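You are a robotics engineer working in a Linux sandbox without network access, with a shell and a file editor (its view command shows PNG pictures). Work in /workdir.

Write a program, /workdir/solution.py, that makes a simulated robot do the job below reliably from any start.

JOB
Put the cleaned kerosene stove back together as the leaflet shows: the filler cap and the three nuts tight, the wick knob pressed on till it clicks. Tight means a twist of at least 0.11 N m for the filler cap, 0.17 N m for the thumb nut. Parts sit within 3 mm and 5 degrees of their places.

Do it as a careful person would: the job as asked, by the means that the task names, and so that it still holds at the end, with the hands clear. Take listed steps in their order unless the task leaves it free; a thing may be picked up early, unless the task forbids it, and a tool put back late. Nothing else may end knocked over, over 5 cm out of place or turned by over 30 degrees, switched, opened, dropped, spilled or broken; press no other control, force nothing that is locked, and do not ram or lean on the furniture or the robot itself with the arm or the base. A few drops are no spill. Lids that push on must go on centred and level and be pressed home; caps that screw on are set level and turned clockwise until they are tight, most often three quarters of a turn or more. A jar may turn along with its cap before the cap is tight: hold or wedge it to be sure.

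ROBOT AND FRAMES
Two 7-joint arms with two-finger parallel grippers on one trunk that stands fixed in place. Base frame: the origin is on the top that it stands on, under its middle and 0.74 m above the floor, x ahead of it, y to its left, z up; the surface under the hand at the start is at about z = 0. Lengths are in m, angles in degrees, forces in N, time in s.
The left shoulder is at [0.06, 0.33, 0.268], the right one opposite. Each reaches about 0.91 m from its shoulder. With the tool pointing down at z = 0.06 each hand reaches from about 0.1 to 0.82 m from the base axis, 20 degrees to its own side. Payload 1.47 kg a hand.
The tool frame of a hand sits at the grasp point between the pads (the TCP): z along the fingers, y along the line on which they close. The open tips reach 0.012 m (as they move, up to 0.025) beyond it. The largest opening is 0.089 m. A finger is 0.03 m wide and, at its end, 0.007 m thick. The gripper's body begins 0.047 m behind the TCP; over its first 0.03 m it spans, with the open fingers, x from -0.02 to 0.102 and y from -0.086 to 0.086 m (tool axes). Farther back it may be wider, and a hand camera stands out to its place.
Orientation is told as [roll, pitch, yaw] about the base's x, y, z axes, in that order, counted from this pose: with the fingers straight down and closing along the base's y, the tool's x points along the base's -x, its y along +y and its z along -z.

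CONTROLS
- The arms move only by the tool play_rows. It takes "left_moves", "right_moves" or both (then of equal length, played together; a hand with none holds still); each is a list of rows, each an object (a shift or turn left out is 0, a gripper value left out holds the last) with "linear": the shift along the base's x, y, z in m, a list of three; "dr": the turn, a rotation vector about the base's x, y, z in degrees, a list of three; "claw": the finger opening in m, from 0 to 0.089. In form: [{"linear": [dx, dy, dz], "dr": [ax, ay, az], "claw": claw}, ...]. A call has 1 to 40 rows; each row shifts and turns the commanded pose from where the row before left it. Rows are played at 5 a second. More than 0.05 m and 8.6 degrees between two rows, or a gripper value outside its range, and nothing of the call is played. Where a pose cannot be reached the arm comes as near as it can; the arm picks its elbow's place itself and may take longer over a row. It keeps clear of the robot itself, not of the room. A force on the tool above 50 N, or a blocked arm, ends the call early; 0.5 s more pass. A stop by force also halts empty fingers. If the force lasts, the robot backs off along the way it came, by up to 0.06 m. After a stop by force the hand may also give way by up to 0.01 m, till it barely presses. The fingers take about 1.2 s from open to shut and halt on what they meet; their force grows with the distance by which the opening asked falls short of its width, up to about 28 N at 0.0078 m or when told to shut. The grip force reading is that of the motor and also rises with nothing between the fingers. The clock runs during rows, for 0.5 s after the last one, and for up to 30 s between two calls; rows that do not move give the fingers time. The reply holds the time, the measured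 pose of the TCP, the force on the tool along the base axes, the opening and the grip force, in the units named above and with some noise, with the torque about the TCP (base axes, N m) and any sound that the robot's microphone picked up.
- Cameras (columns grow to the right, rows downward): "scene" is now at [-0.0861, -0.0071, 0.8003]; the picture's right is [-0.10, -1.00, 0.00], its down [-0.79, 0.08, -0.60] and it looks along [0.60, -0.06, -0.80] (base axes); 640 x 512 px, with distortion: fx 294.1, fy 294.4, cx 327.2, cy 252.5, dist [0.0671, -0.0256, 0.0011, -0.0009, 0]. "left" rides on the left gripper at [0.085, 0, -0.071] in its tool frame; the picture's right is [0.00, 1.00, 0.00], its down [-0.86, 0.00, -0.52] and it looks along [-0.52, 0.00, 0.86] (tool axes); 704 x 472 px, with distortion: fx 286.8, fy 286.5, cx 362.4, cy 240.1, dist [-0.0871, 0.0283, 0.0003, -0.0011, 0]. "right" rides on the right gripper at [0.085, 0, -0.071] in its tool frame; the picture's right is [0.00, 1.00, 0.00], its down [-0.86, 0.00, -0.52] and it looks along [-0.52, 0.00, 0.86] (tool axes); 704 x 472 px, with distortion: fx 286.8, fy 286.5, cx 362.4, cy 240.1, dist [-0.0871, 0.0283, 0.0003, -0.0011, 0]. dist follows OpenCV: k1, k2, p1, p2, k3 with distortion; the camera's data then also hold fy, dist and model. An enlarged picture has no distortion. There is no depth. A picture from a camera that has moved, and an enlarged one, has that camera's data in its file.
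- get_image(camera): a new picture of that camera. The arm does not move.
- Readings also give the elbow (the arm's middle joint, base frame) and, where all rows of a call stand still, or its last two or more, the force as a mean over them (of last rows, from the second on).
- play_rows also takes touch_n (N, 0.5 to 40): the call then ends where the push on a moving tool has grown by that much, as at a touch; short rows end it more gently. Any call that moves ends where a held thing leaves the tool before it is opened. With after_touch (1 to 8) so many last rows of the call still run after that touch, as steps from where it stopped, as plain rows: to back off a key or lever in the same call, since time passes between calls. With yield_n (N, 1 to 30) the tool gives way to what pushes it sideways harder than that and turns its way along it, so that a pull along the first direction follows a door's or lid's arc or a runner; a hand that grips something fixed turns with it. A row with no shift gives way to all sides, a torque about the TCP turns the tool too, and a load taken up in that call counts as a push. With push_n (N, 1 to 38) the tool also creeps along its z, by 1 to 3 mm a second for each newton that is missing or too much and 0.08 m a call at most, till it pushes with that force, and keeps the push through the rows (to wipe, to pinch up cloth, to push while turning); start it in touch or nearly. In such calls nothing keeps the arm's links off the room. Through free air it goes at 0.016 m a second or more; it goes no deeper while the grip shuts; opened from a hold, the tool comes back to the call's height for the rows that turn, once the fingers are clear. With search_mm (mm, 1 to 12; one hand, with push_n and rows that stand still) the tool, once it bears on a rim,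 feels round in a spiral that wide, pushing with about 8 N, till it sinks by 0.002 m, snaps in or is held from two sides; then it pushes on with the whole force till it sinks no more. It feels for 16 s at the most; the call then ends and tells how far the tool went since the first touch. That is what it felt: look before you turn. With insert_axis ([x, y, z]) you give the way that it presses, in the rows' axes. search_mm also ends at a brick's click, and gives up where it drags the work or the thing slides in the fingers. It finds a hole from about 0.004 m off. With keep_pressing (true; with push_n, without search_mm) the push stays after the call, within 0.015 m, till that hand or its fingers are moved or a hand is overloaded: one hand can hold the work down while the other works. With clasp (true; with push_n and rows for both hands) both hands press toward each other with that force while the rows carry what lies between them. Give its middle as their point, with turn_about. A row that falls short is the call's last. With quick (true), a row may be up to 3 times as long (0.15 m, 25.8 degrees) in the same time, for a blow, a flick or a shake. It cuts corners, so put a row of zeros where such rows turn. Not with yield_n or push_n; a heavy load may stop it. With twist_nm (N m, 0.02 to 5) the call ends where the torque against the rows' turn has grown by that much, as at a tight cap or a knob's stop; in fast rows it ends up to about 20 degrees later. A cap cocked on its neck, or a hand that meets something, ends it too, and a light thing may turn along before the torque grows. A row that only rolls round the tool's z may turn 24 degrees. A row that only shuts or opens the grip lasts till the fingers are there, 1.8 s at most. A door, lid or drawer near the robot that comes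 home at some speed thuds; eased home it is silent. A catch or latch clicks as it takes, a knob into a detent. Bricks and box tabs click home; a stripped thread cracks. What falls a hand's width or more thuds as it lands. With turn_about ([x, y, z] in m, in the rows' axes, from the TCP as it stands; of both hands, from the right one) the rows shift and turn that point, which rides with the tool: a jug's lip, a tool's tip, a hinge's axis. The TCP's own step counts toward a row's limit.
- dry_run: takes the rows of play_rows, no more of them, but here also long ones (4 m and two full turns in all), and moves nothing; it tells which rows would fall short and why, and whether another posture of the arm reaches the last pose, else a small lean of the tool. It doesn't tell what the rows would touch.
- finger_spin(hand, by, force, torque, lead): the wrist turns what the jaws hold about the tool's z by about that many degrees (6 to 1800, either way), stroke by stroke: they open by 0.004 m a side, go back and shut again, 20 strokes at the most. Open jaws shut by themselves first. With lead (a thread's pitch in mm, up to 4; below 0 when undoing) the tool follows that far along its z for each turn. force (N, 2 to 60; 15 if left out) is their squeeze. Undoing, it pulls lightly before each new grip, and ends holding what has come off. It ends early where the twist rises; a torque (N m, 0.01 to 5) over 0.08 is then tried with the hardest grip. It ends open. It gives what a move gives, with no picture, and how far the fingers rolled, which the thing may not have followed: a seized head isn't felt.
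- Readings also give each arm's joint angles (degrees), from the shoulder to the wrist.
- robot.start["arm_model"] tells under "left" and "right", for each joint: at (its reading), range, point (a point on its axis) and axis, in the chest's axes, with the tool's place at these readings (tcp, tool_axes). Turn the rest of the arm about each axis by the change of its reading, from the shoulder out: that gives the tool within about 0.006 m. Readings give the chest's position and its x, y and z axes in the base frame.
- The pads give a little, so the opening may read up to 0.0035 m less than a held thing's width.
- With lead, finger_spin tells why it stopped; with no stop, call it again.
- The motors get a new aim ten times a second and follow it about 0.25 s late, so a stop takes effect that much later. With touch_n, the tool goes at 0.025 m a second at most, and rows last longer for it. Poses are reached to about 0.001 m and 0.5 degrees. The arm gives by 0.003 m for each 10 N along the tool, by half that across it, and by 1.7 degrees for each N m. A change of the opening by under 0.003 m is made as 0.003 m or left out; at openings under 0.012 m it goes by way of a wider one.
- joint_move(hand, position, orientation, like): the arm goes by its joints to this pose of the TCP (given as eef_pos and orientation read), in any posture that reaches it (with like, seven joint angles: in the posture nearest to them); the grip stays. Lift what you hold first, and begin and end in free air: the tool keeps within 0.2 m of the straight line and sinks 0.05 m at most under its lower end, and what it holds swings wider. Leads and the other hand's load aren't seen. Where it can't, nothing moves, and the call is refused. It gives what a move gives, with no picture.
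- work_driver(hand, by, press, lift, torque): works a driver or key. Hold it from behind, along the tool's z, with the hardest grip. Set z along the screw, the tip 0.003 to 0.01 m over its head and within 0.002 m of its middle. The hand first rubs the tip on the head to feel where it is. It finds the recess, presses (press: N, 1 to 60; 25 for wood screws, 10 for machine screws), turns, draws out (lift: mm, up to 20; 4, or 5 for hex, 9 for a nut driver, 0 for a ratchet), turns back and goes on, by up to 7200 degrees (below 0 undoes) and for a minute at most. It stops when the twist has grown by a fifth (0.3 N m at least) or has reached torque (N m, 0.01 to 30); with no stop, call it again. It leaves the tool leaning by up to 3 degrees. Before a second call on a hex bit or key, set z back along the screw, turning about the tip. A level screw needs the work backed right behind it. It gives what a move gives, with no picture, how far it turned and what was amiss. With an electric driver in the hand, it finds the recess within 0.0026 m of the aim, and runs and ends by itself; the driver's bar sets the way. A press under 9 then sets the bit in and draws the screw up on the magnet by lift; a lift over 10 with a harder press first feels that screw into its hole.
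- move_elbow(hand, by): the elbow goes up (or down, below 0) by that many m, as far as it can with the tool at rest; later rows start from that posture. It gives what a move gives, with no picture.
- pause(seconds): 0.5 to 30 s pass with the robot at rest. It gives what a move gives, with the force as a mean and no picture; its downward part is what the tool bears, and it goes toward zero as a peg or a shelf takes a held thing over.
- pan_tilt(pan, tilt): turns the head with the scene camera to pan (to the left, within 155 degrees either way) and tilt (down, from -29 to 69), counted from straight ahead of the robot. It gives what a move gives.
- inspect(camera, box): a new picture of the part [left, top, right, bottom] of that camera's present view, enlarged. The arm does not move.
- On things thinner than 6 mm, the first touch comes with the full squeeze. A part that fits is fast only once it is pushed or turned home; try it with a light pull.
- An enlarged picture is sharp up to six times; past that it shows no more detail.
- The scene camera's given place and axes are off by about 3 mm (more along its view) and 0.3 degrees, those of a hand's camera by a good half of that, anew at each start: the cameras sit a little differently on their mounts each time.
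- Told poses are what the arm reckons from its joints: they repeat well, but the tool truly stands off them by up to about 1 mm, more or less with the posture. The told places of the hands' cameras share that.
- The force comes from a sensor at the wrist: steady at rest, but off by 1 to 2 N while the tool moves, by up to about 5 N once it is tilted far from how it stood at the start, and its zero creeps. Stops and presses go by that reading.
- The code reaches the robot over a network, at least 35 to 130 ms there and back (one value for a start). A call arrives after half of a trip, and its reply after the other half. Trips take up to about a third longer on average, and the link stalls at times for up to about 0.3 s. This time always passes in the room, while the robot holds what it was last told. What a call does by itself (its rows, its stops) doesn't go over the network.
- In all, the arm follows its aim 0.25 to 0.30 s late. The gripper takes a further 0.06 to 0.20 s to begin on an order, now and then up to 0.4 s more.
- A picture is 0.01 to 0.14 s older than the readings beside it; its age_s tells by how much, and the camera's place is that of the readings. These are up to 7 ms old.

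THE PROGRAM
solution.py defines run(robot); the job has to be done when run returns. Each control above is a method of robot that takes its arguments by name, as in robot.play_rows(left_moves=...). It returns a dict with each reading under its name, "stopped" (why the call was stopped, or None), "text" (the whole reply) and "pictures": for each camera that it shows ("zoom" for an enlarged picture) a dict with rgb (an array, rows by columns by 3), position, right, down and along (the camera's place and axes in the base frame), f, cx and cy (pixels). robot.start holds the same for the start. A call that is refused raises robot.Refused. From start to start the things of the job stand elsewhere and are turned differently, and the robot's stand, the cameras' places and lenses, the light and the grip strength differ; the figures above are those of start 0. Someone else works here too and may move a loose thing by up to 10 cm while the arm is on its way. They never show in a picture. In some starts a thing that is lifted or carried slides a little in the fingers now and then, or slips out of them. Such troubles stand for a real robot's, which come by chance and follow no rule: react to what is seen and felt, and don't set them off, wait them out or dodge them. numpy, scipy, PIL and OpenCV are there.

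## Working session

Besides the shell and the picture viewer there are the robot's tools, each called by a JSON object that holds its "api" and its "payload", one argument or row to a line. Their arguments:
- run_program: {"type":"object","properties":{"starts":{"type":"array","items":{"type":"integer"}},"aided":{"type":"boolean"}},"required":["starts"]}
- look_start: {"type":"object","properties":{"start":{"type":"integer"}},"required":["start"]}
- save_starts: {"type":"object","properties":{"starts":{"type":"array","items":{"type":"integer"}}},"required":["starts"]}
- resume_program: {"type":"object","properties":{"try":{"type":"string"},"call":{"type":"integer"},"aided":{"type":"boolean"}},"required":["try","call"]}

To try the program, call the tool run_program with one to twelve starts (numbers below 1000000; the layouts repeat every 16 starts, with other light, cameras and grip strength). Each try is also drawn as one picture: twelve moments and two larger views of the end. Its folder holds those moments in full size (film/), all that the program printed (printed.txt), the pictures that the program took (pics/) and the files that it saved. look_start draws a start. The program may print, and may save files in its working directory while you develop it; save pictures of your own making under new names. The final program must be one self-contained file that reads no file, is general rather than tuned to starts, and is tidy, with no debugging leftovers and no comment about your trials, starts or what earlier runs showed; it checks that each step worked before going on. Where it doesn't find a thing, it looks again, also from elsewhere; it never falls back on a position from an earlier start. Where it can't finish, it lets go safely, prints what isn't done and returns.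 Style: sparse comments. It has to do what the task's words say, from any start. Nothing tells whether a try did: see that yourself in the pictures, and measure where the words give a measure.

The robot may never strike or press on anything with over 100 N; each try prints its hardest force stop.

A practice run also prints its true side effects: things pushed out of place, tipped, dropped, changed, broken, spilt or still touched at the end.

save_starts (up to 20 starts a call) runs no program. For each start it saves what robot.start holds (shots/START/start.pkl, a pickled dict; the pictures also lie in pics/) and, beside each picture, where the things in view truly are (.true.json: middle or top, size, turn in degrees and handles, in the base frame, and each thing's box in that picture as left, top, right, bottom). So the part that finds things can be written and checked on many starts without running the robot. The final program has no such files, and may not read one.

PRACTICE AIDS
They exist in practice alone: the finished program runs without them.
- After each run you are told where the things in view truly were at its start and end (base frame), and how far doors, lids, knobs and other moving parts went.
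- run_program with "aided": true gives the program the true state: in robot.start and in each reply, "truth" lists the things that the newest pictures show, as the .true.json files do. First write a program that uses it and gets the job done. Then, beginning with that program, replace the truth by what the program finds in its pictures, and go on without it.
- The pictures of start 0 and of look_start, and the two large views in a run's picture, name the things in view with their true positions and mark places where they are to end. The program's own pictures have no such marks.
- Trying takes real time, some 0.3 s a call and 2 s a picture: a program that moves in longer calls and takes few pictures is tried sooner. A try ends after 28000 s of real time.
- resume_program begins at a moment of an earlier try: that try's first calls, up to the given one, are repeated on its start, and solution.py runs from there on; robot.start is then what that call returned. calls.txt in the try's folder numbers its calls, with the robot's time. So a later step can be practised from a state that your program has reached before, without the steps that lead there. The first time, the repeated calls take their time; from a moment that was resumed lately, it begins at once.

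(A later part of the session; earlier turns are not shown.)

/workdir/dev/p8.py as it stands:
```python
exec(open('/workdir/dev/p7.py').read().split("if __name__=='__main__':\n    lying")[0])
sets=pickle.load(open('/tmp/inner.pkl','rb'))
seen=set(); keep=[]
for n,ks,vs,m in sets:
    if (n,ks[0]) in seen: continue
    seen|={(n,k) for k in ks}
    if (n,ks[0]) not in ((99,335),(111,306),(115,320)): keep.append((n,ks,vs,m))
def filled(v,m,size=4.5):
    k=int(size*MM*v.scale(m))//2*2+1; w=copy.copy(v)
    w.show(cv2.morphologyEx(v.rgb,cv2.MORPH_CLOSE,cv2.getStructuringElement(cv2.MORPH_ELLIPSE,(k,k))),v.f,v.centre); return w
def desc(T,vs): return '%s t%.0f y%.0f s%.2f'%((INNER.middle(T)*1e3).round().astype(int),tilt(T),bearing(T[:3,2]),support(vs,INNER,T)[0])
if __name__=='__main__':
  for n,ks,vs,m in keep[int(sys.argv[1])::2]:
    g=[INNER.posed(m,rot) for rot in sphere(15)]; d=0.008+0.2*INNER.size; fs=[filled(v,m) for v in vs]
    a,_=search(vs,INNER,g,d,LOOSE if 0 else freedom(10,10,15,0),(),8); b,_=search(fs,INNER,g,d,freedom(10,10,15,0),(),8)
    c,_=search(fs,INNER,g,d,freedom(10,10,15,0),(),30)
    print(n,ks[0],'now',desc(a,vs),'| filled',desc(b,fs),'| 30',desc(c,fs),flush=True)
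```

```bash
cd /workdir; sed -n 1300,1690p solution.py
```

```text
            arm = self.arms[int(centre[1] < 0)]
            self.stand_by(arm.other)
            self.identify([part], [self.scan(arm, centre, height)], fits)
            if self.assign([part], fits) > (SURE if part.ghosts else LIKELY):
                break
        return part.at is not None

    def free_spots(self, part):
        """Some of the roomiest points of bare table on either side."""
        terrain = self.terrain()
        clear = self.bare & ~ndimage.binary_fill_holes(terrain.maps[16][terrain.cells(GRID)] > MM)
        room = np.minimum(ndimage.distance_transform_edt(clear) * CELL, part.shape.size + 0.04)
        offset = np.abs(np.abs(GRID) - [0.5, 0.4, 0])
        usable = (room > part.shape.radius) & (offset < 0.17).all(2)
        if part is not self.due() and self.due().at is not None:
            usable &= np.linalg.norm(GRID - self.due().at[:3, 3], axis=2) > 0.24
        spots = []
        for side in (1, -1):
            score = np.maximum(room - 0.05 * np.linalg.norm(offset, axis=2), 0) * usable * (side * GRID[..., 1] > 0)
            enough, count = 0.6 * score.max(), len(spots) + 5
            while len(spots) < count and score.max() > enough:
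                spots.append(GRID[np.unravel_index(score.argmax(), score.shape)])
                score[np.linalg.norm(GRID - spots[-1], axis=2) < 0.08] = 0
        return spots


class Job(Finder):
    """Moves the parts."""

    def plan(self, part, start, goals):
        """The cheapest arm, pose of the part's frame and grasp that take it from start to a goal, or None."""
        ground = GROUND, shift(*part.shape.middle(start)[:2], part.lowest(start))
        terrain, best = self.terrain(ground, (part.shape, start), but=part), (np.inf,)
        grasps = [(cost, grasp) for cost, grasp in part.grasps()
                  if any(downward(goal @ part.spins @ grasp).any() for goal in goals)]
        for (cost, grasp), arm, T in itertools.product(grasps, self.arms, part.ways_round(start)):
            if cost >= best[0]:
                break
            picks = terrain.costs(arm, part, T, grasp, part.opening, self.lift(part, T))
            cost += picks.min() + 10 * max(-arm.side * T[1, 3], 0)
            if cost < best[0]:
                cost += self.placing(terrain, arm, part, goals, grasp)[0]
            if cost < best[0]:
                best = cost, arm, T @ part.spins[picks.argmin()], grasp
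        return best[1:] or None

    def lift(self, part, T):
        """How far a part at T has to rise to be free."""
        return ABOVE - part.lowest(T) if self.on_stove(T) else 0.045

    def placing(self, terrain, arm, part, goals, grasp):
        """The cost and the pose of the part for the best goal and spin at which to set it down."""
        best = np.inf, None
        for goal in goals:
            cost = terrain.costs(arm, part, goal, grasp, part.release, self.lift(part, goal))
            if part.twist and self.on_stove(goal):
                cost = cost + 12 / (strokes(cost) + 2)
            if cost.min() < best[0]:
                best = cost.min(), goal @ part.spins[cost.argmin()]
        return best

    def destinations(self, part, drop=3.5 * MM):
        """Its seats, if it is due; then poses just over the table, upright, lying and upside down, that each lead
        on to a seat or to one of the nearest poses before."""
        def onward(T):
            return seats + sorted(goals, key=lambda goal: gap(goal[:3, 3], T[:3, 3]))[:3]

        seats, goals = [self.tank @ place for place in self.seats(part)], []
        if part is self.due():
            yield seats
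        spots = self.free_spots(part)
        for lean, yaws in ((0, [0]), (90, [180, 130, 230]), (180, [0]))[:1 if part.shape is PLATE else 3]:
            poses = (part.resting(spot, turn(Z, yaw) @ turn(Y, lean)) for spot in spots for yaw in yaws)
            goals = [raised(T, drop) for T in poses if self.plan(part, T, onward(T))]
            yield goals

    def choose(self, part):
        """The part with a plan for it; else, once a fresh look has not helped, a neighbour that may be in the way."""
        def room(other):
            return gap(other.at[:3, 3], part.shape.middle(part.at)) - other.shape.radius - 0.5 * other.shape.height

        neighbours = [other for other in self.parts if other is not part and other.at is not None and room(other) < 0.1]
        for candidate in [part, *sorted(neighbours, key=room)][:None if part.tries > 1 else 1]:
            if candidate.doubtful:
                self.study(candidate)
            for goals in self.destinations(candidate):
                plan = self.plan(candidate, candidate.at, goals)
                if plan:
                    return candidate, *plan
        part.lose(part.at[:3, 3])
        self.bumps, part.cramped = [], part.tries > 1
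        raise Retry("no hand can take it where it lies")

    def pick(self, part, arm, at, grasp):
        part.at = at
        self.stand_by(arm.other)
        top = TANK.height if self.on_stove(part.at) else carry(part.at, part.shape.points)[:, 2].max()
        rise = top + 0.03 - carry(part.at @ grasp, Z * finger_tip(part.opening))[2]
        self.travel(arm, raised(part.at @ grasp, rise), claw=part.opening)
        self.confirm(part, arm)
        self.reach(arm, part, part.at, grasp, rise)
        self.seize(arm, part)
        grasp, self.bumps, part.cramped = inv(part.at) @ arm.pose, [], False
        arm.part, arm.grasp = part, grasp @ shift(y=carry(inv(grasp), part.hold)[1])
        arm.free, part.at = arm.aim[2, 3] + self.lift(part, part.at), None
        arm.withdraw(0.035 if part.shape is POST else 0.012)

    def reach(self, arm, part, T, grasp, rise):
        """Lowers the open fingers round the part at T."""
        tool, arm.free, rise = T @ grasp, arm.aim[2, 3], min(rise - 0.02, 2 * part.shape.size)
        arm.steer(raised(tool, rise))
        if arm.feel(-rise, 4, 0.004):
            arm.step(MM * Z)
            overlap = part.shape.height - part.hold[2] + part.depth
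            given = part.depth - finger_tip(part.width) + carry(inv(grasp), part.hold)[2]
            spare = np.clip(0.7 * overlap - given, 2 * MM, overlap if self.bumps else 0.5 * part.depth + 3 * MM)
            if arm.pose[2, 3] - tool[2, 3] > spare:
                self.bumps.append((fingertips(arm.opening, arm.pose[2, 0]), arm.pose))
                part.cramped = True
                raise Retry("the fingers met something beside it")

    def seize(self, arm, part):
        """Shuts the jaws. A miss puts the part's pose in doubt, unless they met the inner tube's narrow end."""
        try:
            arm.clasp(part)
        except Retry:
            if part.shape is INNER and tilt(part.at) > 30 and 36 * MM < arm.opening < 41 * MM:
                part.at = INNER.end_for_end(part.at)
            else:
                part.doubtful = True
            raise

    def deliver(self, part, arm):
        terrain = self.terrain()
        options = (self.placing(terrain, arm, part, goals, arm.grasp)[1] for goals in self.destinations(part, 6 * MM))
        goal = next((T for T in options if T is not None), None)
        if goal is None:
            raise GiveUp(f"there is no room to set the {part.name} down")
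        self.travel(arm, raised(goal, self.lift(part, goal)) @ arm.grasp)
        if self.on_stove(goal):
            self.mount(part, arm, inv(self.tank) @ goal)
        else:
            self.set_down(part, arm, goal)

    def set_down(self, part, arm, goal):
        arm.free, rest = arm.aim[2, 3] + 0.02, arm.settle()
        arm.feel((goal @ arm.grasp)[2, 3] - arm.aim[2, 3] - 0.013, 3, 0.003)
        arm.unload(rest)
        part.at, part.doubtful = arm.pose @ inv(arm.grasp), True
        arm.jaws(part.opening)
        arm.withdraw()

    def mount(self, part, arm, place):
        """Puts the held part in its place, which is given in the tank's frame."""
        arm.free, arm.heard = arm.aim[2, 3], ""
        self.hover(part, arm, place, ABOVE)
        if part.entry + 0.04 < ABOVE:
            if arm.feel(part.entry + 0.015 - ABOVE):
                raise Retry("it met something over its place")
            self.hover(part, arm, place, part.entry + 0.015)
        rest, tool = arm.settle(), self.tank @ place @ arm.grasp
        self.enter(part, arm, tool)
        short = self.lower(part, arm, tool, rest)
        if short > 0.012 and part.tries < 3:
            raise Retry("it jams on its way down")
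        if part.shape is NUT:
            room = strokes(self.terrain().costs(arm, part, arm.aim @ inv(arm.grasp), arm.grasp, part.release, 0))[0]
            self.stroke(arm, arm.aim @ inv(arm.grasp), arm.grasp, min(10 * room, 90))
        arm.unload(rest)
        part.place, part.clicked = place, "snap" in arm.heard
        arm.jaws(part.release)
        arm.free = arm.aim[2, 3] + ABOVE - carry(arm.aim, Z * finger_tip(part.release))[2]
        arm.withdraw()

    def hover(self, part, arm, place, height):
        """Brings the held part over its place, by sight."""
        for _ in range(4):
            self.sight(arm, carry(self.tank @ place, Z * (part.entry - part.seat)))
            tool = raised(self.tank @ place, height - part.seat) @ arm.grasp
            move, spin = difference(arm.pose, tool)
            arm.play(arm.path(tool, 0.01, 3))
            if np.linalg.norm(move[:2]) < 2.5 * MM and np.linalg.norm(spin) < 2:
                break

    def enter(self, part, arm, tool):
        """Dabs the held part on what guides it until it goes on."""
        entry = raised(tool, part.entry - part.seat)
        arm.steer(raised(entry, 3 * MM), inv(arm.grasp)[:3, 3])
        for seek in (lambda: arm.feel(-9 * MM, 4, 0.0015), lambda: arm.push(6, search_mm=4)):
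            seek()
            arm.settle()
            if arm.pose[2, 3] < entry[2, 3] - 2.5 * MM:
                return
        raise Retry("it would not go on")

    def lower(self, part, arm, tool, rest):
        """Slides the held part down toward its seat, easing off side loads; returns how far short it stayed."""
        stuck = 0
        while stuck < (1 if part.twist or part.shape is KNOB else 3):
            load, height = arm.settle() - rest, arm.pose[2, 3] - tool[2, 3]
            if np.linalg.norm(load[:2]) > 1.2:
                arm.step(np.clip(load * [1, 1, 0] * 0.25, -1, 1) * MM)
            touched = arm.feel(-min(height + 3 * MM, 0.035), 3 + stuck, 0.004 if height > 0.03 else 0.002)
            if touched and arm.pose[2, 3] - tool[2, 3] < 1.5 * MM or height < -3 * MM:
                break
            stuck = stuck + 1 if height - (arm.pose[2, 3] - tool[2, 3]) < 1 * MM else 0
        return arm.pose[2, 3] - tool[2, 3]

    def stance(self, part, seat, grasps):
        """The best arm and one of the grasps for working on a part that is on the stove."""
        terrain, best = self.terrain(), (np.inf,)
        for (cost, grasp), arm in itertools.product(grasps, self.arms):
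            if cost < best[0]:
                placing, T = self.placing(terrain, arm, part, [seat], grasp)
                cost += placing + 2 * (arm is not self.busy())
                if cost < best[0]:
                    best = cost, arm, inv(seat) @ T @ grasp
        if len(best) == 1:
            raise GiveUp(f"no hand can get at the {part.name}")
        self.stand_by(best[1].other)
        return best[1:]

    def busy(self):
        return min(self.arms, key=lambda arm: gap(arm.aim[:3, 3], self.tank[:3, 3]))

    def press(self, part):
        """Pushes the knob home with shut fingers; where they lean, their lowest edge goes on its middle."""
        seat, tip = self.where(part), finger_tip(0)
        touches = [(abs(abs(lean) - 10 * (part.tries > 1)) / 15,
                    pose(turn(Y, lean) @ DOWN, Z * part.shape.height) @ shift(np.sign(lean) * 0.011, 0, -tip))
                   for lean in range(-30, 31, 10)]
        arm, touch = self.stance(part, seat, touches)
        self.travel(arm, raised(seat @ touch, ABOVE - part.seat - part.shape.height), claw=0)
        arm.free = arm.aim[2, 3]
        arm.steer(raised(seat @ touch, 0.016))
        rest, arm.heard = arm.settle(), ""
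        arm.feel(-0.02, 3, 0.002)
        moves = []
        while len(moves) < 24 and not re.search("snap|click", arm.heard):
            load = arm.settle() - rest
            if load[2] > 38:
                break
            moves.append(np.r_[np.clip(load[:2] * 0.3, -1.5, 1.5), -2] * MM)
            if arm.step(moves[-1]):
                moves = []
                break
        arm.play([pose(at=-back) @ arm.aim for back in np.cumsum(moves[::-1], axis=0)])
        part.clicked = bool(re.search("snap|click", arm.heard))
        arm.withdraw(0.005)

    def stroke(self, arm, T, grasp, span):
        """Turns the part at T clockwise under a light push; returns whether a growing twist ended that."""
        poses = [raised(T, -(2 + a / 150) * MM) @ spun(-a) @ grasp for a in np.linspace(0, span, int(span / 7.5) + 2)]
        return arm.play(poses, twist_nm=0.14)

    def nip(self, part, arm, T, grasp, span, rest):
        """Turns the part at T on in small steps till it is well tight; returns the highest twist."""
        turned = twist = most = 0.0
        while turned < min(span, 50 if most > 0.05 else 15) and most < 1.25 * part.twist + 0.025:
            turned += 1.5 if twist > 0.04 or turned < 6 else 3
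            arm.play([raised(T, -MM) @ spun(-turned) @ grasp] * 3)
            twist = arm.twist(T[:3, 3]) - rest
            most = max(most, twist)
        return most

    def tighten(self, part):
        """Screws the part down stroke by stroke; returns whether it came tight under a fresh grip."""
        place = raised(part.place, 1.5 * MM)
        arm, grasp = self.stance(part, self.tank @ place, part.grasps())
        rise = ABOVE + 0.01 - carry(self.tank @ place @ grasp, Z * finger_tip(part.release))[2]
        self.travel(arm, raised(self.tank @ place @ grasp, rise), claw=part.release)
        self.track(arm)
        self.reach(arm, part, self.tank @ place, grasp, rise)
        span = np.clip(10 * strokes(self.terrain().costs(arm, part, self.tank @ place, grasp, part.release, 0))[0], 20, 270)
        resists, tight, total = False, False, 0
        for count in range(70):
            if count % 6 == 0:
                self.track(arm)
            T = self.tank @ place
            arm.steer(T @ grasp)
            rest = arm.twist(T[:3, 3])
            arm.clasp(part)
            if resists:
                twist = self.nip(part, arm, T, grasp, span, rest)
                resists, tight = twist > 0.06, twist > part.twist + 0.035
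            else:
                resists = self.stroke(arm, T, grasp, span) or arm.twist(T[:3, 3]) - rest > 0.06
            arm.jaws(part.release)
            turned = (lean_and_yaw(T @ grasp)[1] - lean_and_yaw(arm.aim)[1] + 20) % 360 - 20
            total += turned
            if tight or total > 3000:
                break
            step = 16 if angle(arm.aim[:3, 2], -Z) < 1 else 8
            arm.play([T @ spun(-a) @ grasp for a in np.linspace(turned, 0, int(abs(turned) / step) + 2)])
        arm.withdraw(0.012)
        return tight

    def recall(self, part):
        """Whether a part that was lost over the stove has fallen into a place of its own."""
        for place in self.seats(part):
            if part.last is not None and gap(part.last, (self.tank @ place)[:3, 3]) < part.shape.radius + 0.04:
                views = self.close_ups(part, place, self.busy())
                if self.sits(part, place, views, 0.45, 8 * MM * (part.shape in (KNOB, CAP, NUT))):
                    part.place = place
                    return True
        return False

    def bring(self, part):
        """Gets a part to its place from wherever it is, by way of the table if need be."""
        for _ in range(6):
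            if not any(arm.part for arm in self.arms):
                if part.at is None and self.recall(part):
                    return
                if not self.find(part):
                    raise GiveUp(f"the {part.name} is nowhere to be seen")
                self.pick(*self.choose(part))
            for arm in self.arms:
                if arm.part:
                    self.deliver(arm.part, arm)
            if part.place is not None:
                return
        raise Retry("it never got to the stove")

    def install(self, part):
        part.tries += 1
        if part.place is None:
            self.bring(part)
        if part.twist and not self.tighten(part):
            raise Retry("it does not come tight")
        if part.shape is KNOB and not part.clicked:
            self.press(part)
        if not self.examine(part, self.busy()):
            if part.twist or part.clicked:
                raise Retry("it does not sit as it should")
            part.lose(self.where(part)[:3, 3])
            raise Retry("it is not in its place")
        if part.shape is KNOB and not part.clicked:
            raise Retry("it has not clicked")
        part.done, self.stove = True, self.stove.joined(part.shape, part.place[:3, 3])

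    def recover(self):
        """Brings the hands back into free air."""
        for arm in self.arms:
            if arm.free and not arm.part:
                arm.jaws(arm.opening + 8 * MM)
            arm.withdraw()

    def attempt(self, name, step, *arguments):
        for _ in range(12):
            try:
                self.recover()
                return step(*arguments)
            except GiveUp:
                raise
            except Exception as trouble:
                print(f"{name}: {trouble}")
        raise GiveUp(f"{name}: failed twelve times")

    def let_go(self):
        """Sets down whatever a hand still holds, and takes both hands aside."""
        for arm in self.arms:
            if arm.part:
                part = arm.part
                spots = itertools.chain([[pose(at=spot) for spot in self.free_spots(part)]], self.destinations(part, 6 * MM))
                goals = (self.placing(self.terrain(), arm, part, goals, arm.grasp)[1] for goals in spots)
                goal = next((T for T in goals if T is not None and not self.on_stove(T)), None)
                if goal is None:
                    goal = arm.aim @ inv(arm.grasp)
                    goal = raised(goal, -part.lowest(goal))
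                else:
                    self.travel(arm, raised(goal, self.lift(part, goal)) @ arm.grasp)
                self.set_down(part, arm, goal)
        if self.tank is not None:
            for arm in sorted(self.arms, key=lambda arm: arm is not self.busy()):
                self.stand_by(arm)


def run(robot):
    job = Job(robot)
    try:
        job.attempt("survey", job.survey)
        for part in job.parts:
            job.attempt(part.name, job.install, part)
    except GiveUp as trouble:
        print(trouble)
    try:
        job.attempt("clearing the hands", job.let_go)
    except GiveUp as trouble:
        print(trouble)
    left = [part.name for part in job.parts if not part.done]
    print("Not done: " + ", ".join(left) if left else "The stove is assembled.")
```

```bash
cd /workdir; ls -d */ | head -30; ls tries 2>/dev/null | tail -8; cat dev/p23.py; cat dev/offline.py; cat dev/replay.py | head -80
```

```text
__pycache__/
dev/
pics/
runs/
shots/
start0/
exec(open('/workdir/dev/p20.py').read().split("def state():")[0])
def survey_state(run,n):
    r,ks=calibrated(run,n); job=r.job
    vs=[r.view(k,r.L) for k in ks[2:5]]; c=centre(vs)*[1,1,0]
    T=polish(vs,TANK,pose(at=c),freedom(10,0,0,0)); T=max((T@spun(a) for a in range(0,360,3)),key=lambda T:support(vs[:2],TANK,T)[1]); job.tank=polish(vs,TANK,T,SLIDING)
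    scans={}
    for a,kk in ((r.L,ks[5:7]),(r.R,ks[10:12])):
        scans[a]=[r.view(k,a) for k in kk]
        for v in scans[a]: v.table=table_colour(v)
    return r,ks,job,scans
def cand(r,job,scans,part,k):
    v=r.view(k,r.R); a=r.L if v.camera[1,3]>0 else r.R; v=r.view(k,a); v.table=scans[a][1].table
    mid=np.array(v.rgb.shape[1::-1])/2
    return v,a,mid
if __name__=='__main__':
    r,ks,job,scans=survey_state('035',124)
    for p in job.parts:
        if p.shape not in (PLATE,CHIMNEY): p.at=None
    part=job.parts[7]; ims=[]
    for k in (53,54,56,57,62,64,65,66,67,70):
        v,a,mid=cand(r,job,scans,part,k); m=v.at_height(mid,0.061 if k<58 else 0.013)
        vs=[v,scans[a][0]]; T,s=job.fit(part,vs,m); oth=job.near(m,part)
        print(k,(m*1e3).round(),'->',(POST.middle(T)*1e3).round(),'t%.0f'%tilt(T),'share %.2f'%s,[round(float(support([w],POST,T,oth)[0]),2) for w in vs],'firm %.2f'%firmness(v,POST,T,oth),'tint %.2f'%colour_share(vs,POST,T,'pale',oth),[round(float(colour_share([w],POST,T,'pale',oth)),2) for w in vs],'low %.3f'%part.lowest(T))
        if k in (54,56,65): ims+=[overlay(w,[(POST,T)]) for w in vs]
    print([v.table for a in scans for v in scans[a]])
    sheet(ims,2,700)
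exec(open('/workdir/dev/lib.py').read().replace("__file__","'/workdir/dev/lib.py'"))
from truth import truth
class Fake:
    def __init__(s,n): s.start=pickle.load(open(f'/workdir/shots/{n}/start.pkl','rb'))
def setup(n,seed=0):
    rng=np.random.default_rng(seed)
    job=Job(Fake(n)); tr=truth(n)
    t=[t for t in tr if 'tank' in t['name']][0]
    job.tank=pose(turn(Z,t['yaw']-90),(*t['centre'][:2],0))
    L=[t for t in tr if 'leaflet' in t['name']]
    job.leaflet=pose(turn(Z,L[0]['yaw']-90),(*L[0]['centre'][:2],0))@shift(x=0.097) if L else shift(0.34,0,0)
    used=[]
    for p in job.parts:
        for t in tr:
            if p.name in t['name'] and p.at is None and not any(t is u for u in used):
                used.append(t)
                p.at=p.shape.posed(np.array(t['centre']),turn(Z,rng.uniform(0,360))@turn(Y,t['tilt']))
    return job
if __name__=='__main__':
  for n in range(16):
    job=setup(n); out=[]; t0=time.time()
    for p in job.parts:
        places=[shift(*(xy*MM),p.seat) for xy in p.places]
        places=[P for P in places if not any(o.shape is p.shape and o.place is not None and gap(o.place[:3,3],P[:3,3])<0.01 for o in job.parts)]
        if p.at is None: out.append('?'); p.place=places[0]; continue
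        r=job.plan(p,p.at,[job.tank@P for P in places])
        if not r: out.append(f'{p.name[-5:]}:NONE(t{tilt(p.at):.0f})'); p.place=places[0]; p.at=None; continue
        arm,g=r; tl=angle((p.at@g)[:3,2],-Z); p.at=None
        ter=job.terrain()
        c,seat=job.placing(ter,arm,p,[job.tank@P for P in places],g)
        p.place=inv(job.tank)@seat
        out.append(f'{p.name[-4:]}:{arm.name[0]}{tl:.0f}/{angle(g[:3,2],-Z):.0f}')
    print(n,' '.join(out),f'{time.time()-t0:.0f}s')
exec(open('/workdir/dev/lib.py').read().replace("__file__","'/workdir/dev/lib.py'"))
import json
S=lambda k: globals()[k] if isinstance(k,str) else Shape(*k)
class Run:
    def __init__(s,name):
        s.dir=sorted(glob.glob('/workdir/runs/%s*'%name))[-1]
        d=pickle.load(open(s.dir+'/log.pkl','rb')); s.fits=d['fits'] or []; s.log=d
        files=sorted(glob.glob(s.dir+'/pics/*_zoom.png'),key=lambda f:int(f.split('/')[-1].split('_')[0]))
        s.meta={m['n']:(m,f) for m,f in zip(d['views'],files)}
    def view(s,n,mount=None):
        m,f=s.meta[n]; j=json.load(open(f[:-3]+'json')); j['rgb']=cv2.imread(f)[...,::-1].copy()
        hands=[[(sh,P) for sh in gripper(round(o/MM))] for P,o in m['poses']]
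        v=View(j,m['mount'].copy() if mount is None else mount.copy(),hands[0][:2]+hands[1]); v.n=n; v.table=m.get('table'); v.arm=m['arm']; v.tool,v.opening=m['poses'][0]
        return v
    def fit(s,name,n):
        for k,vs,T0,T,oth in s.fits[::-1]:
            if (k if isinstance(k,str) else 'STOVE')==name and n in [a for a,_ in vs]:
                return [s.view(a,m) for a,m in vs],S(k),T0,T,[(S(a),P) for a,P in oth]
    def show(s,ns,cols=2,W=704,crop=None):
        ims=[]
        for n in ns:
            im=None
            for k,vs,T0,T,oth in s.fits:
                for a,m in vs:
                    if a==n:
                        v=s.view(a,m)
                        if im is not None: v.rgb=im
                        im=overlay(v,[(S(k),T)],[(S(a),P) for a,P in oth])
            ims.append(im if im is not None else s.view(n).rgb)
        sheet(ims,cols,W,labels=ns)
if __name__=='__main__':
    Run(sys.argv[1]).show([int(a) for a in sys.argv[4:]],int(sys.argv[2]),int(sys.argv[3]))
```

```bash
cd /workdir; cat dev/p20.py | head -60; ls runs | tail -8; d=$(ls -d runs/036*144*); ls $d; head -c 1500 $d/printed.txt; sed -n 70,175p $d/calls.txt | cut -c1-200
```

```text
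exec(open('/workdir/dev/p16.py').read().split("if __name__=='__main__':\n  r,_=")[0].replace("sets=pickle.load(open('/tmp/inner.pkl','rb'))","sets=[]"))
def state():
    r,ks=calibrated('035',128)
    job=built(112,pose(turn(Z,91+180),(0.4475,0.013,0)),4,pose(turn(Z,85-90),(0.187,-0.044,0))@shift(x=0.097))
    true={5:(0.367,-0.262,0.042),6:(0.414,-0.467,0.06),7:(0.596,-0.376,0.064),8:(0.595,-0.308,0.064),9:(0.596,-0.238,0.064),10:(0.468,0.286,0.035),11:(0.651,0.254,0.011),12:(0.562,0.436,0.009),13:(0.62,0.2,0.015)}
    for k,p in enumerate(job.parts):
        p.at=p.shape.posed(np.array(true[k]),np.eye(3)) if true.get(k) else None
    for a,b in zip(job.arms,(r.L,r.R)): a.mount[:]=b.mount
    for a,k in zip(job.arms,ks[:2]): a.table=table_colour(r.view(k,a))
    for k in ks[5:7]: v=r.view(k,r.L); v.table=job.arms[0].table; job.bare|=bare_table(v)
    for k in ks[10:12]+[347,349]: v=r.view(k,r.R); v.table=job.arms[1].table; job.bare|=bare_table(v)
    job.top=cv2.convexHull(GRID[job.bare][:,:2].astype(np.float32))
    return r,job
if __name__=='__main__':
    r,job=state(); p=job.parts[4]; fits=[]
    for ks in ((337,340,343),(353,356,361),(391,394,398),(408,411,415),(425,428,432),(442,445,449),(469,471,474)):
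        vs=[r.view(k,r.R) for k in ks]; T,s=job.fit(p,vs,centre(vs)); fits.append(T); print(ks,desc(T,vs))
    for k in (453,479): v=r.view(k,r.R); print(k,v.tool[:3,3],v.tool[:3,2],v.tool[:3,0])
    p.at=fits[0]; spots=job.free_spots(p); print(np.array(spots))
    pickle.dump((fits,job.bare),open('/tmp/p20.pkl','wb'))
    ter=job.terrain(); im=np.zeros(job.bare.shape+(3,),np.uint8); im[job.bare]=(90,90,90); im[ter.maps[2][ter.cells(GRID)]>MM]=(0,0,255)
    for s in spots: cv2.circle(im,(int((s[1]+0.7)/CELL),int((s[0]-0.1)/CELL)),3,(0,255,0),-1)
    cv2.imwrite('/workdir/pics/a.png',cv2.resize(im[::-1,::-1],None,fx=3,fy=3,interpolation=cv2.INTER_NEAREST))
    for T in fits[:2]:
        p.at=T
        for goals in job.destinations(p):
            t0=time.time(); pl=job.plan(p,p.at,goals)
            print(len(goals),[((INNER.middle(g)[:2]*1e3).round().tolist(),round(bearing(g[:3,2]))) for g in goals][:12],'->',pl and (pl[0].name,round(angle(pl[2][:3,2],-Z))),'%.0fs'%(time.time()-t0))
035_start127
035_start128
035_start129
035_start130
035_start131
036_start140
036_start144
036_start160
calls.txt
film
film.png
pics
printed.txt
solution.py
wick knob: it would not go on
wick knob: it is not in its place
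thumb nut: it does not come tight
The stove is assembled.
70 176.0 s play_rows
71 178.0 s play_rows
72 180.8 s play_rows
73 180.9 s inspect
74 181.3 s inspect
75 181.3 s inspect
76 183.4 s play_rows
77 188.8 s play_rows
78 189.8 s play_rows
79 189.9 s inspect
80 190.2 s inspect
81 190.3 s inspect
82 192.3 s play_rows
83 193.3 s play_rows
84 193.4 s inspect
85 193.7 s inspect
86 193.8 s inspect
87 195.9 s play_rows
88 196.9 s play_rows
89 197.0 s inspect
90 197.3 s inspect
91 197.4 s inspect
92 199.3 s play_rows
93 200.3 s play_rows
94 200.4 s inspect
95 200.8 s inspect
96 200.8 s inspect
97 203.0 s play_rows
98 204.0 s play_rows
99 205.4 s play_rows
100 206.7 s play_rows
101 208.2 s play_rows
102 209.2 s play_rows
103 226.4 s play_rows
104 228.1 s play_rows
105 229.7 s play_rows
106 231.1 s play_rows
107 232.3 s play_rows
108 232.4 s inspect
109 232.8 s inspect
110 232.8 s inspect
111 235.3 s play_rows
112 236.3 s play_rows
113 236.4 s inspect
114 236.8 s inspect
115 237.1 s inspect
116 239.1 s play_rows
117 244.5 s play_rows
118 245.5 s play_rows
119 245.6 s inspect
120 246.0 s inspect
121 246.1 s inspect
122 248.1 s play_rows
123 249.1 s play_rows
124 249.2 s inspect
125 249.6 s inspect
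126 249.7 s inspect
127 251.8 s play_rows
128 252.9 s play_rows
129 252.9 s inspect
130 253.3 s inspect
131 253.4 s inspect
132 255.4 s play_rows
133 256.4 s play_rows
134 256.5 s inspect
135 256.8 s inspect
136 256.9 s inspect
137 258.7 s play_rows
138 259.8 s play_rows
139 261.2 s play_rows
140 262.8 s play_rows
141 263.8 s play_rows
142 275.0 s play_rows
143 276.0 s play_rows
144 277.1 s play_rows
145 278.2 s play_rows
146 279.4 s play_rows
147 281.0 s play_rows
148 282.6 s play_rows
149 284.1 s play_rows
150 285.3 s play_rows
151 288.8 s play_rows
152 291.9 s play_rows
153 293.0 s play_rows
154 294.2 s play_rows
155 295.4 s play_rows
156 296.6 s play_rows
157 297.8 s play_rows
158 299.1 s play_rows
159 300.3 s play_rows
160 301.5 s play_rows
161 302.7 s play_rows
162 303.9 s play_rows
163 305.2 s play_rows
164 306.4 s play_rows
165 307.6 s play_rows
166 308.8 s play_rows
167 312.1 s play_rows
168 313.1 s play_rows
169 314.7 s play_rows
170 314.8 s inspect
171 314.8 s inspect
172 316.3 s play_rows
173 318.9 s play_rows
174 319.0 s inspect
175 322.5 s play_rows
```

```bash
cd /workdir; sed -n 1,60p dev/p16.py; ls runs/036_start144/pics | grep png | sed -n 20,75p | tr '\n' ' '; sed -n 540,792p solution.py
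```

```text
exec(open('/workdir/dev/p8.py').read().split("if __name__=='__main__':\n  for n,ks")[0])
def calibrated(run,n):
    r=Rep(n%16); r.dir=f'/workdir/runs/{run}_start{n}/pics/'; ks=nums(r)
    cal=ks[2:5],ks[7:10]
    vs=[r.view(k,r.L) for k in cal[0]]; c=centre(vs)*[1,1,0]
    T=polish(vs,TANK,pose(at=c),freedom(10,0,0,0)); T=max((T@spun(a) for a in range(0,360,3)),key=lambda T:support(vs[:2],TANK,T)[1])
    for arm,kk in zip((r.L,r.R),cal): T=polish([r.view(k,arm) for k in kk],TANK,T,SLIDING,coarsest=40,sway=freedom(4,4,0.4,0.4))
    return r,ks
if __name__=='__main__':
  r,_=calibrated('030',112)
  cases=[(112,ks,[r.view(k,r.R) for k in ks],np.array((655,-465,21))*MM) for ks in ((341,344,349),(359,362,367))]
  r,_=calibrated('029',112)
  cases+=[(112,ks,[r.view(k,r.R) for k in ks],np.array(m)*MM) for ks,m in [((340,343,346),(657,-465,17)),((367,370,372),(658,-464,15)),((391,394,397),(658,-464,15)),((473,476,479),(659,-465,16))]]+keep[1:]
  for n,ks,vs,m in cases[int(sys.argv[1])::2]:
    out=[]
    for off in ((0,0,0),(-3,2,5),(5,5,-3)):
      mm=m+np.array(off)*MM; t0=time.time()
      a,_=search(vs,INNER,[INNER.posed(mm,rot) for rot in sphere(15)],0.008+0.2*INNER.size,freedom(10,10,15,0),(),8); out.append(desc(a,vs))
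    print(n,ks[0],' | '.join(out),'%.0fs'%(time.time()-t0),flush=True)
051_zoom.png 052_zoom.png 053_zoom.png 055_zoom.png 057_zoom.png 058_zoom.png 060_zoom.png 062_zoom.png 063_zoom.png 065_zoom.png 066_zoom.png 068_zoom.png 069_zoom.png 076_zoom.png 079_zoom.png 082_zoom.png 086_zoom.png 095_zoom.png 096_zoom.png 097_zoom.png 1015_zoom.png 1016_zoom.png 1020_zoom.png 1022_zoom.png 1026_zoom.png 1029_zoom.png 102_zoom.png 1037_zoom.png 1038_zoom.png 1039_zoom.png 103_zoom.png 104_zoom.png 1053_zoom.png 1058_zoom.png 107_zoom.png 108_zoom.png 109_zoom.png 1105_zoom.png 112_zoom.png 113_zoom.png 114_zoom.png 1153_zoom.png 1188_zoom.png 1189_zoom.png 118_zoom.png 1192_zoom.png 1194_zoom.png 1196_zoom.png 1199_zoom.png 119_zoom.png 120_zoom.png 1210_zoom.png 1211_zoom.png 1212_zoom.png 1227_zoom.png 1231_zoom.png     move, spin = difference(a, b)
    return pose(turn(spin, share) @ a[:3, :3], a[:3, 3] + share * move)


class Arm:
    """One arm with its camera. aim is the commanded pose, grasp the tool's pose in the frame of the part that
    it holds, free the height above which the hand may move sideways, ledge the leaflet's top edge."""

    def __init__(self, robot, name):
        self.robot, self.name, self.side = robot, name, 1 if name == "left" else -1
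        self.shoulder = np.add(robot.start["chest position"], robot.start["arm_model"][name]["point"][0])
        self.heard = ""
        self.read(robot.start)
        self.aim, self.mount, self.moving = self.pose, np.zeros(6), False
        self.other = self.table = self.ledge = self.part = self.grasp = self.grip = None
        self.free = 0.0
        self.lens = robot.start["pictures"][name]
        self.eye = inv(self.pose) @ View(self.lens, self.mount).told

    def read(self, reply):
        if self.name + "_eef_pos" in reply:
            at, turned, self.force, self.torque, self.opening, self.joints, self.elbow = (
                np.array(reply[f"{self.name}_{key}"])
                for key in ("eef_pos", "orientation", "wrist_force", "torque", "gripper_width", "joint angles", "elbow"))
            self.pose = pose(Rotation.from_euler("xyz", turned, degrees=True).as_matrix() @ DOWN, at)
            self.opening = float(self.opening)
        self.heard += "".join(re.findall(r"heard:(.*)", reply["text"]))
        return reply

    def look(self, point=None, half=None):
        """An enlarged picture round a point, or the whole view."""
        self.settle()
        size = np.array(self.lens["rgb"].shape[1::-1])
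        low, high = np.zeros(2), size
        if point is not None:
            q = carry(inv(self.pose @ self.eye), point)
            K = np.array([[self.lens["f"], 0, self.lens["cx"]], [0, self.lens["f"], self.lens["cy"]], [0, 0, 1]])
            uv = cv2.projectPoints(q[None], np.zeros(3), np.zeros(3), K, np.asarray(self.lens["dist"], float))[0].ravel()
            span = size / 2 * np.clip(2 * half * self.lens["f"] / max(q[2], 0.03) / size[1], 1 / 6, 1)
            low = np.clip(uv - span, 0, size - 2 * span)
            high = low + 2 * span
        reply = self.read(self.robot.inspect(camera=self.name, box=[int(v) for v in (*low, *high)]))
        view = View(reply["pictures"]["zoom"], self.mount, table=self.table)
        view.hands = self.hand()[:2] + self.other.hand()
        return view

    def hand(self):
        return [(shape, self.pose) for shape in gripper(round(self.opening / MM))]

    def stretch(self, T):
        """Distance from the shoulder to the wrist that a tool pose takes; the arm spans 0.649 m."""
        axis = T[:3, 2]
        v = T[:3, 3] - WRIST * axis - self.shoulder
        return np.hypot(v @ axis, np.linalg.norm(v - (v @ axis) * axis) - 0.076)

    def outward(self, point):
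        return bearing(point - self.shoulder)

    def winding(self, T):
        """The tool's yaw counted from the arm's direction; the wrist has its stop near 0 and 360."""
        return (lean_and_yaw(T)[1] - self.outward(T[:3, 3])) % 360

    def posture(self, T):
        """The joint angles for a tool pose, with the elbow at its highest."""
        axis = T[:3, 2]
        forearm = hub = T[:3, 3] - WRIST * axis - self.shoulder
        for _ in range(2):
            wrist = hub - 0.076 * unit(forearm - (forearm @ axis) * axis)
            span = np.linalg.norm(wrist)
            corners = np.degrees(np.arccos(np.clip((span ** 2 + LINKS ** 2 - LINKS[::-1] ** 2) / (2 * span * LINKS), -1, 1)))
            upper, lower = angle(wrist, Z) + [-1, 1] * (corners + [10.2, 12.8])
            frame = turn(Z, bearing(wrist)) @ turn(Y, lower)
            forearm = frame[:, 2]
        first, fifth, last = self.side * np.array([-bearing(wrist), -bearing(axis @ frame), bearing(forearm @ T[:3, :3])])
        return np.array([first, upper, 0, lower - upper, fifth, angle(axis, forearm), last])

    def clearance(self, joints):
        """The room between the upper arm, which bulges to its inner side, and the leaflet's top edge."""
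        frame = pose(turn(Z, -self.side * joints[0]) @ turn(Y, joints[1]), self.shoulder)
        edge = carry(inv(frame), self.ledge) * [1, -self.side, 1]
        return np.linalg.norm(edge - np.clip(edge, [0, 0, 0.1], [0, 0.04, 0.25]), axis=1).min() - 0.08

    def forearm(self, T, joints):
        """Points along the forearm's axis, from the wrist on."""
        axis, along = T[:3, 2], turn(Z, -self.side * joints[0]) @ turn(Y, joints[1] + joints[3]) @ Z
        return T[:3, 3] - WRIST * axis - 0.076 * unit(along - (along @ axis) * axis) - np.outer(np.arange(5) * 0.05, along)

    def effort(self, T, rise, terrain):
        """A cost for a tool pose that has to be left upward; infinite where the arm cannot do so."""
        stretch = max(self.stretch(T), self.stretch(raised(T, rise)))
        off, lean = abs(self.winding(T) - 180), angle(T[:3, 2], -Z)
        if stretch > 0.638 or off > 135 or gap(T[:3, 3], self.shoulder) < 0.2:
            return np.inf
        joints = self.posture(T)
        room, (bend, roll, pitch, spin) = self.clearance(joints), np.abs(joints[3:])
        if room < 5 * MM or bend > 170 or roll > 75 and pitch > 15 or spin > 165 or terrain.grazes(self.forearm(T, joints)):
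            return np.inf
        strain = np.array([(stretch - 0.6) / 0.04, (0.02 - room) / 0.008, (bend - 160) / 10, (25 - pitch) / 15])
        return np.maximum(strain, 0).sum() + (off / 135) ** 4 + (lean / 30) ** 2

    def within_reach(self, T, limit=0.62):
        while self.stretch(T) > limit and gap(T[:3, 3], self.shoulder) > 0.3:
            T = pose(at=-0.003 * heading(self.outward(T[:3, 3]))) @ T
        return T

    def ascent(self, T, height):
        """Poses from T up to a height, as straight as the reach allows."""
        rise, limit = height - T[2, 3], max(self.stretch(T), 0.625)
        if rise < MM:
            return [T]
        middle, top = (self.within_reach(raised(T, share * rise), limit) for share in (0.5, 1))
        return [T, middle, top] if gap(top[:3, 3], T[:3, 3]) > 5 * MM else [T, top]

    def lift_elbow(self):
        """The elbow drifts sideways in time, which brings the upper arm down on to things."""
        wrist = carry(self.pose, -WRIST * Z)
        aside = (self.elbow - self.shoulder) @ heading(self.outward(wrist) + 90)
        if abs(aside) > 0.03:
            self.read(self.robot.move_elbow(hand=self.name, by=0.1))

    def path(self, goal, step=0.045, swivel=8.0, start=None):
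        """Poses along a straight line to goal that turn the wrist the way round that it can."""
        start = self.aim if start is None else start
        (lean0, yaw0), (lean1, yaw1) = lean_and_yaw(start), lean_and_yaw(goal)
        spin = (yaw1 - yaw0 + 180) % 360 - 180
        if abs(spin) > 20:
            wound = self.winding(start)
            if np.allclose(start[:3, :3], self.aim[:3, :3]):
                wound += 360 * round((180 + self.side * self.joints[6] - wound) / 360)
            spin += 360 * round((self.winding(goal) - wound - spin) / 360)
        move = goal[:3, 3] - start[:3, 3]
        if np.linalg.norm(move) < 1.5 * MM and np.linalg.norm(lean1) < 0.01 and np.linalg.norm(lean0) < 0.01:
            swivel *= 2
        sweep = np.hypot(spin, np.degrees(np.linalg.norm(lean1 - lean0))) + abs(spin) * np.linalg.norm(lean1) ** 2 / 4
        count = int(np.ceil(max(np.linalg.norm(move) / step, sweep / swivel, 1)))
        return [pose(Rotation.from_rotvec(lean0 + s * (lean1 - lean0)).as_matrix() @ turn(Z, yaw0 + s * spin) @ DOWN,
                     start[:3, 3] + s * move) for s in np.arange(1, count + 1) / count]

    def play(self, poses, claw=None, **options):
        """Runs through the poses; returns whether something stopped the tool early."""
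        for first in range(0, len(poses), 40):
            part = [self.aim, *poses[first:first + 40]]
            rows = [dict(zip(("linear", "dr"), (v.tolist() for v in difference(a, b)))) for a, b in zip(part, part[1:])]
            if claw is not None:
                rows[0]["claw"] = float(np.clip(claw, 0, OPEN))
            stopped = self.read(self.robot.play_rows(**{self.name + "_moves": rows}, **options))["stopped"]
            self.follow(part, stopped)
            if self.part and self.opening < self.grip - 2.5 * MM:
                self.part.lose(self.pose[:3, 3])
                self.part = None
                raise Retry("it slipped out of the fingers")
            if stopped:
                return True
        return False

    def follow(self, poses, stopped):
        """Keeps aim up to date after a call."""
        def error(T):
            move, spin = difference(T, self.pose)
            return np.linalg.norm(move) + MM * np.linalg.norm(spin)

        self.aim, self.moving = poses[-1], bool(stopped) or len(poses) < 3 or poses[-3] is not poses[-1]
        if stopped:
            self.aim = min((between(a, b, s) for a, b in zip(poses, poses[1:]) for s in np.linspace(0, 1, 11)), key=error)
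        if "measured" in (stopped or "") or error(self.aim) > 3 * MM + 0.8 * MM * np.linalg.norm(self.force):
            self.aim = self.pose

    def settle(self):
        """Waits till the tool is at rest; returns the force on it."""
        if self.moving:
            self.play([self.aim] * 2)
        return self.force

    def go(self, *goals, claw=None):
        """A move through free air."""
        for goals in (goals, goals[-1:]):
            poses = []
            for goal in goals:
                poses += poses[-1:] + self.path(goal, start=poses[-1] if poses else None)
            if self.play(poses + poses[-1:] * 2, claw):
                self.free = min(self.aim[2, 3] + 0.1, 0.4)
                raise Retry("the hand was stopped on its way")
            self.aim = between(self.aim, self.pose, 0.7)
            self.lift_elbow()
            move, spin = difference(self.pose, goals[-1])
            if np.linalg.norm(move) < 3 * MM and np.linalg.norm(spin) < 2:
                return
        self.untangle()
        raise Retry("the hand fell short of its goal")

    def untangle(self):
        """Takes the arm up and, by its joints, into its usual posture."""
        self.play(self.path(self.ascent(self.aim, 0.36)[-1]))
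        at = self.pose[:3, 3] * [1, 1, 0] + 0.42 * Z
        goal = self.within_reach(upright(self.outward(at) + 180, at), 0.58)
        self.read(self.robot.joint_move(hand=self.name, position=goal[:3, 3].tolist(),
                                        orientation=[0, 0, float(lean_and_yaw(goal)[1])], like=self.posture(goal).tolist()))
        self.aim = self.pose

    def steer(self, goal, point=np.zeros(3)):
        """A small, exact move: the measured place of a point of the tool decides."""
        for _ in range(3):
            poses = self.path(goal, 0.01, 3)
            self.play(poses + poses[-1:] * 2)
            self.aim = between(self.aim, self.pose, 0.7)
            if np.linalg.norm((carry(goal, point) - carry(self.pose, point)) * [1, 1, 0.6]) < 0.8 * MM:
                break

    def step(self, move):
        return self.play([pose(at=move) @ self.aim] * 3)

    def feel(self, height, force=5.0, step=0.005):
        """A slow move up or down that ends at a touch; returns whether it did."""
        return self.play(self.path(raised(self.aim, height), step), touch_n=force)

    def push(self, force, **options):
        """Creeps down until the tool bears on something with this force."""
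        self.play([self.aim] * 5, push_n=force, insert_axis=[0, 0, -1], **options)
        self.aim = self.pose

    def jaws(self, opening):
        self.part = None
        self.play([self.aim], claw=opening)

    def clasp(self, part):
        self.jaws(0)
        if not -5 * MM < self.opening - part.width < 2 * MM:
            raise Retry("the fingers did not close on it")
        self.grip = self.opening

    def unload(self, rest):
        """Gives way until the force is about what it was at rest."""
        for _ in range(5):
            load = self.settle() - rest
            if np.linalg.norm(load) < 2.5:
                break
            self.step(np.clip(load * [0.25, 0.25, 0.4], -3, 3) * MM)

    def twist(self, point):
        """The torque on the tool about the vertical through a point."""
        force = self.settle()
        return (self.torque + np.cross(self.pose[:3, 3] - point, force))[2]

    def withdraw(self, gently=0.025):
        """Straight up into free air, at first by feel."""
        height = self.free - self.aim[2, 3]
        if height > MM and self.feel(min(height, gently), 18):
            raise Retry("the hand caught on something")
        poses, self.free = self.ascent(self.aim, self.free)[1:], 0.0
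        if poses:
            self.go(*poses)
```

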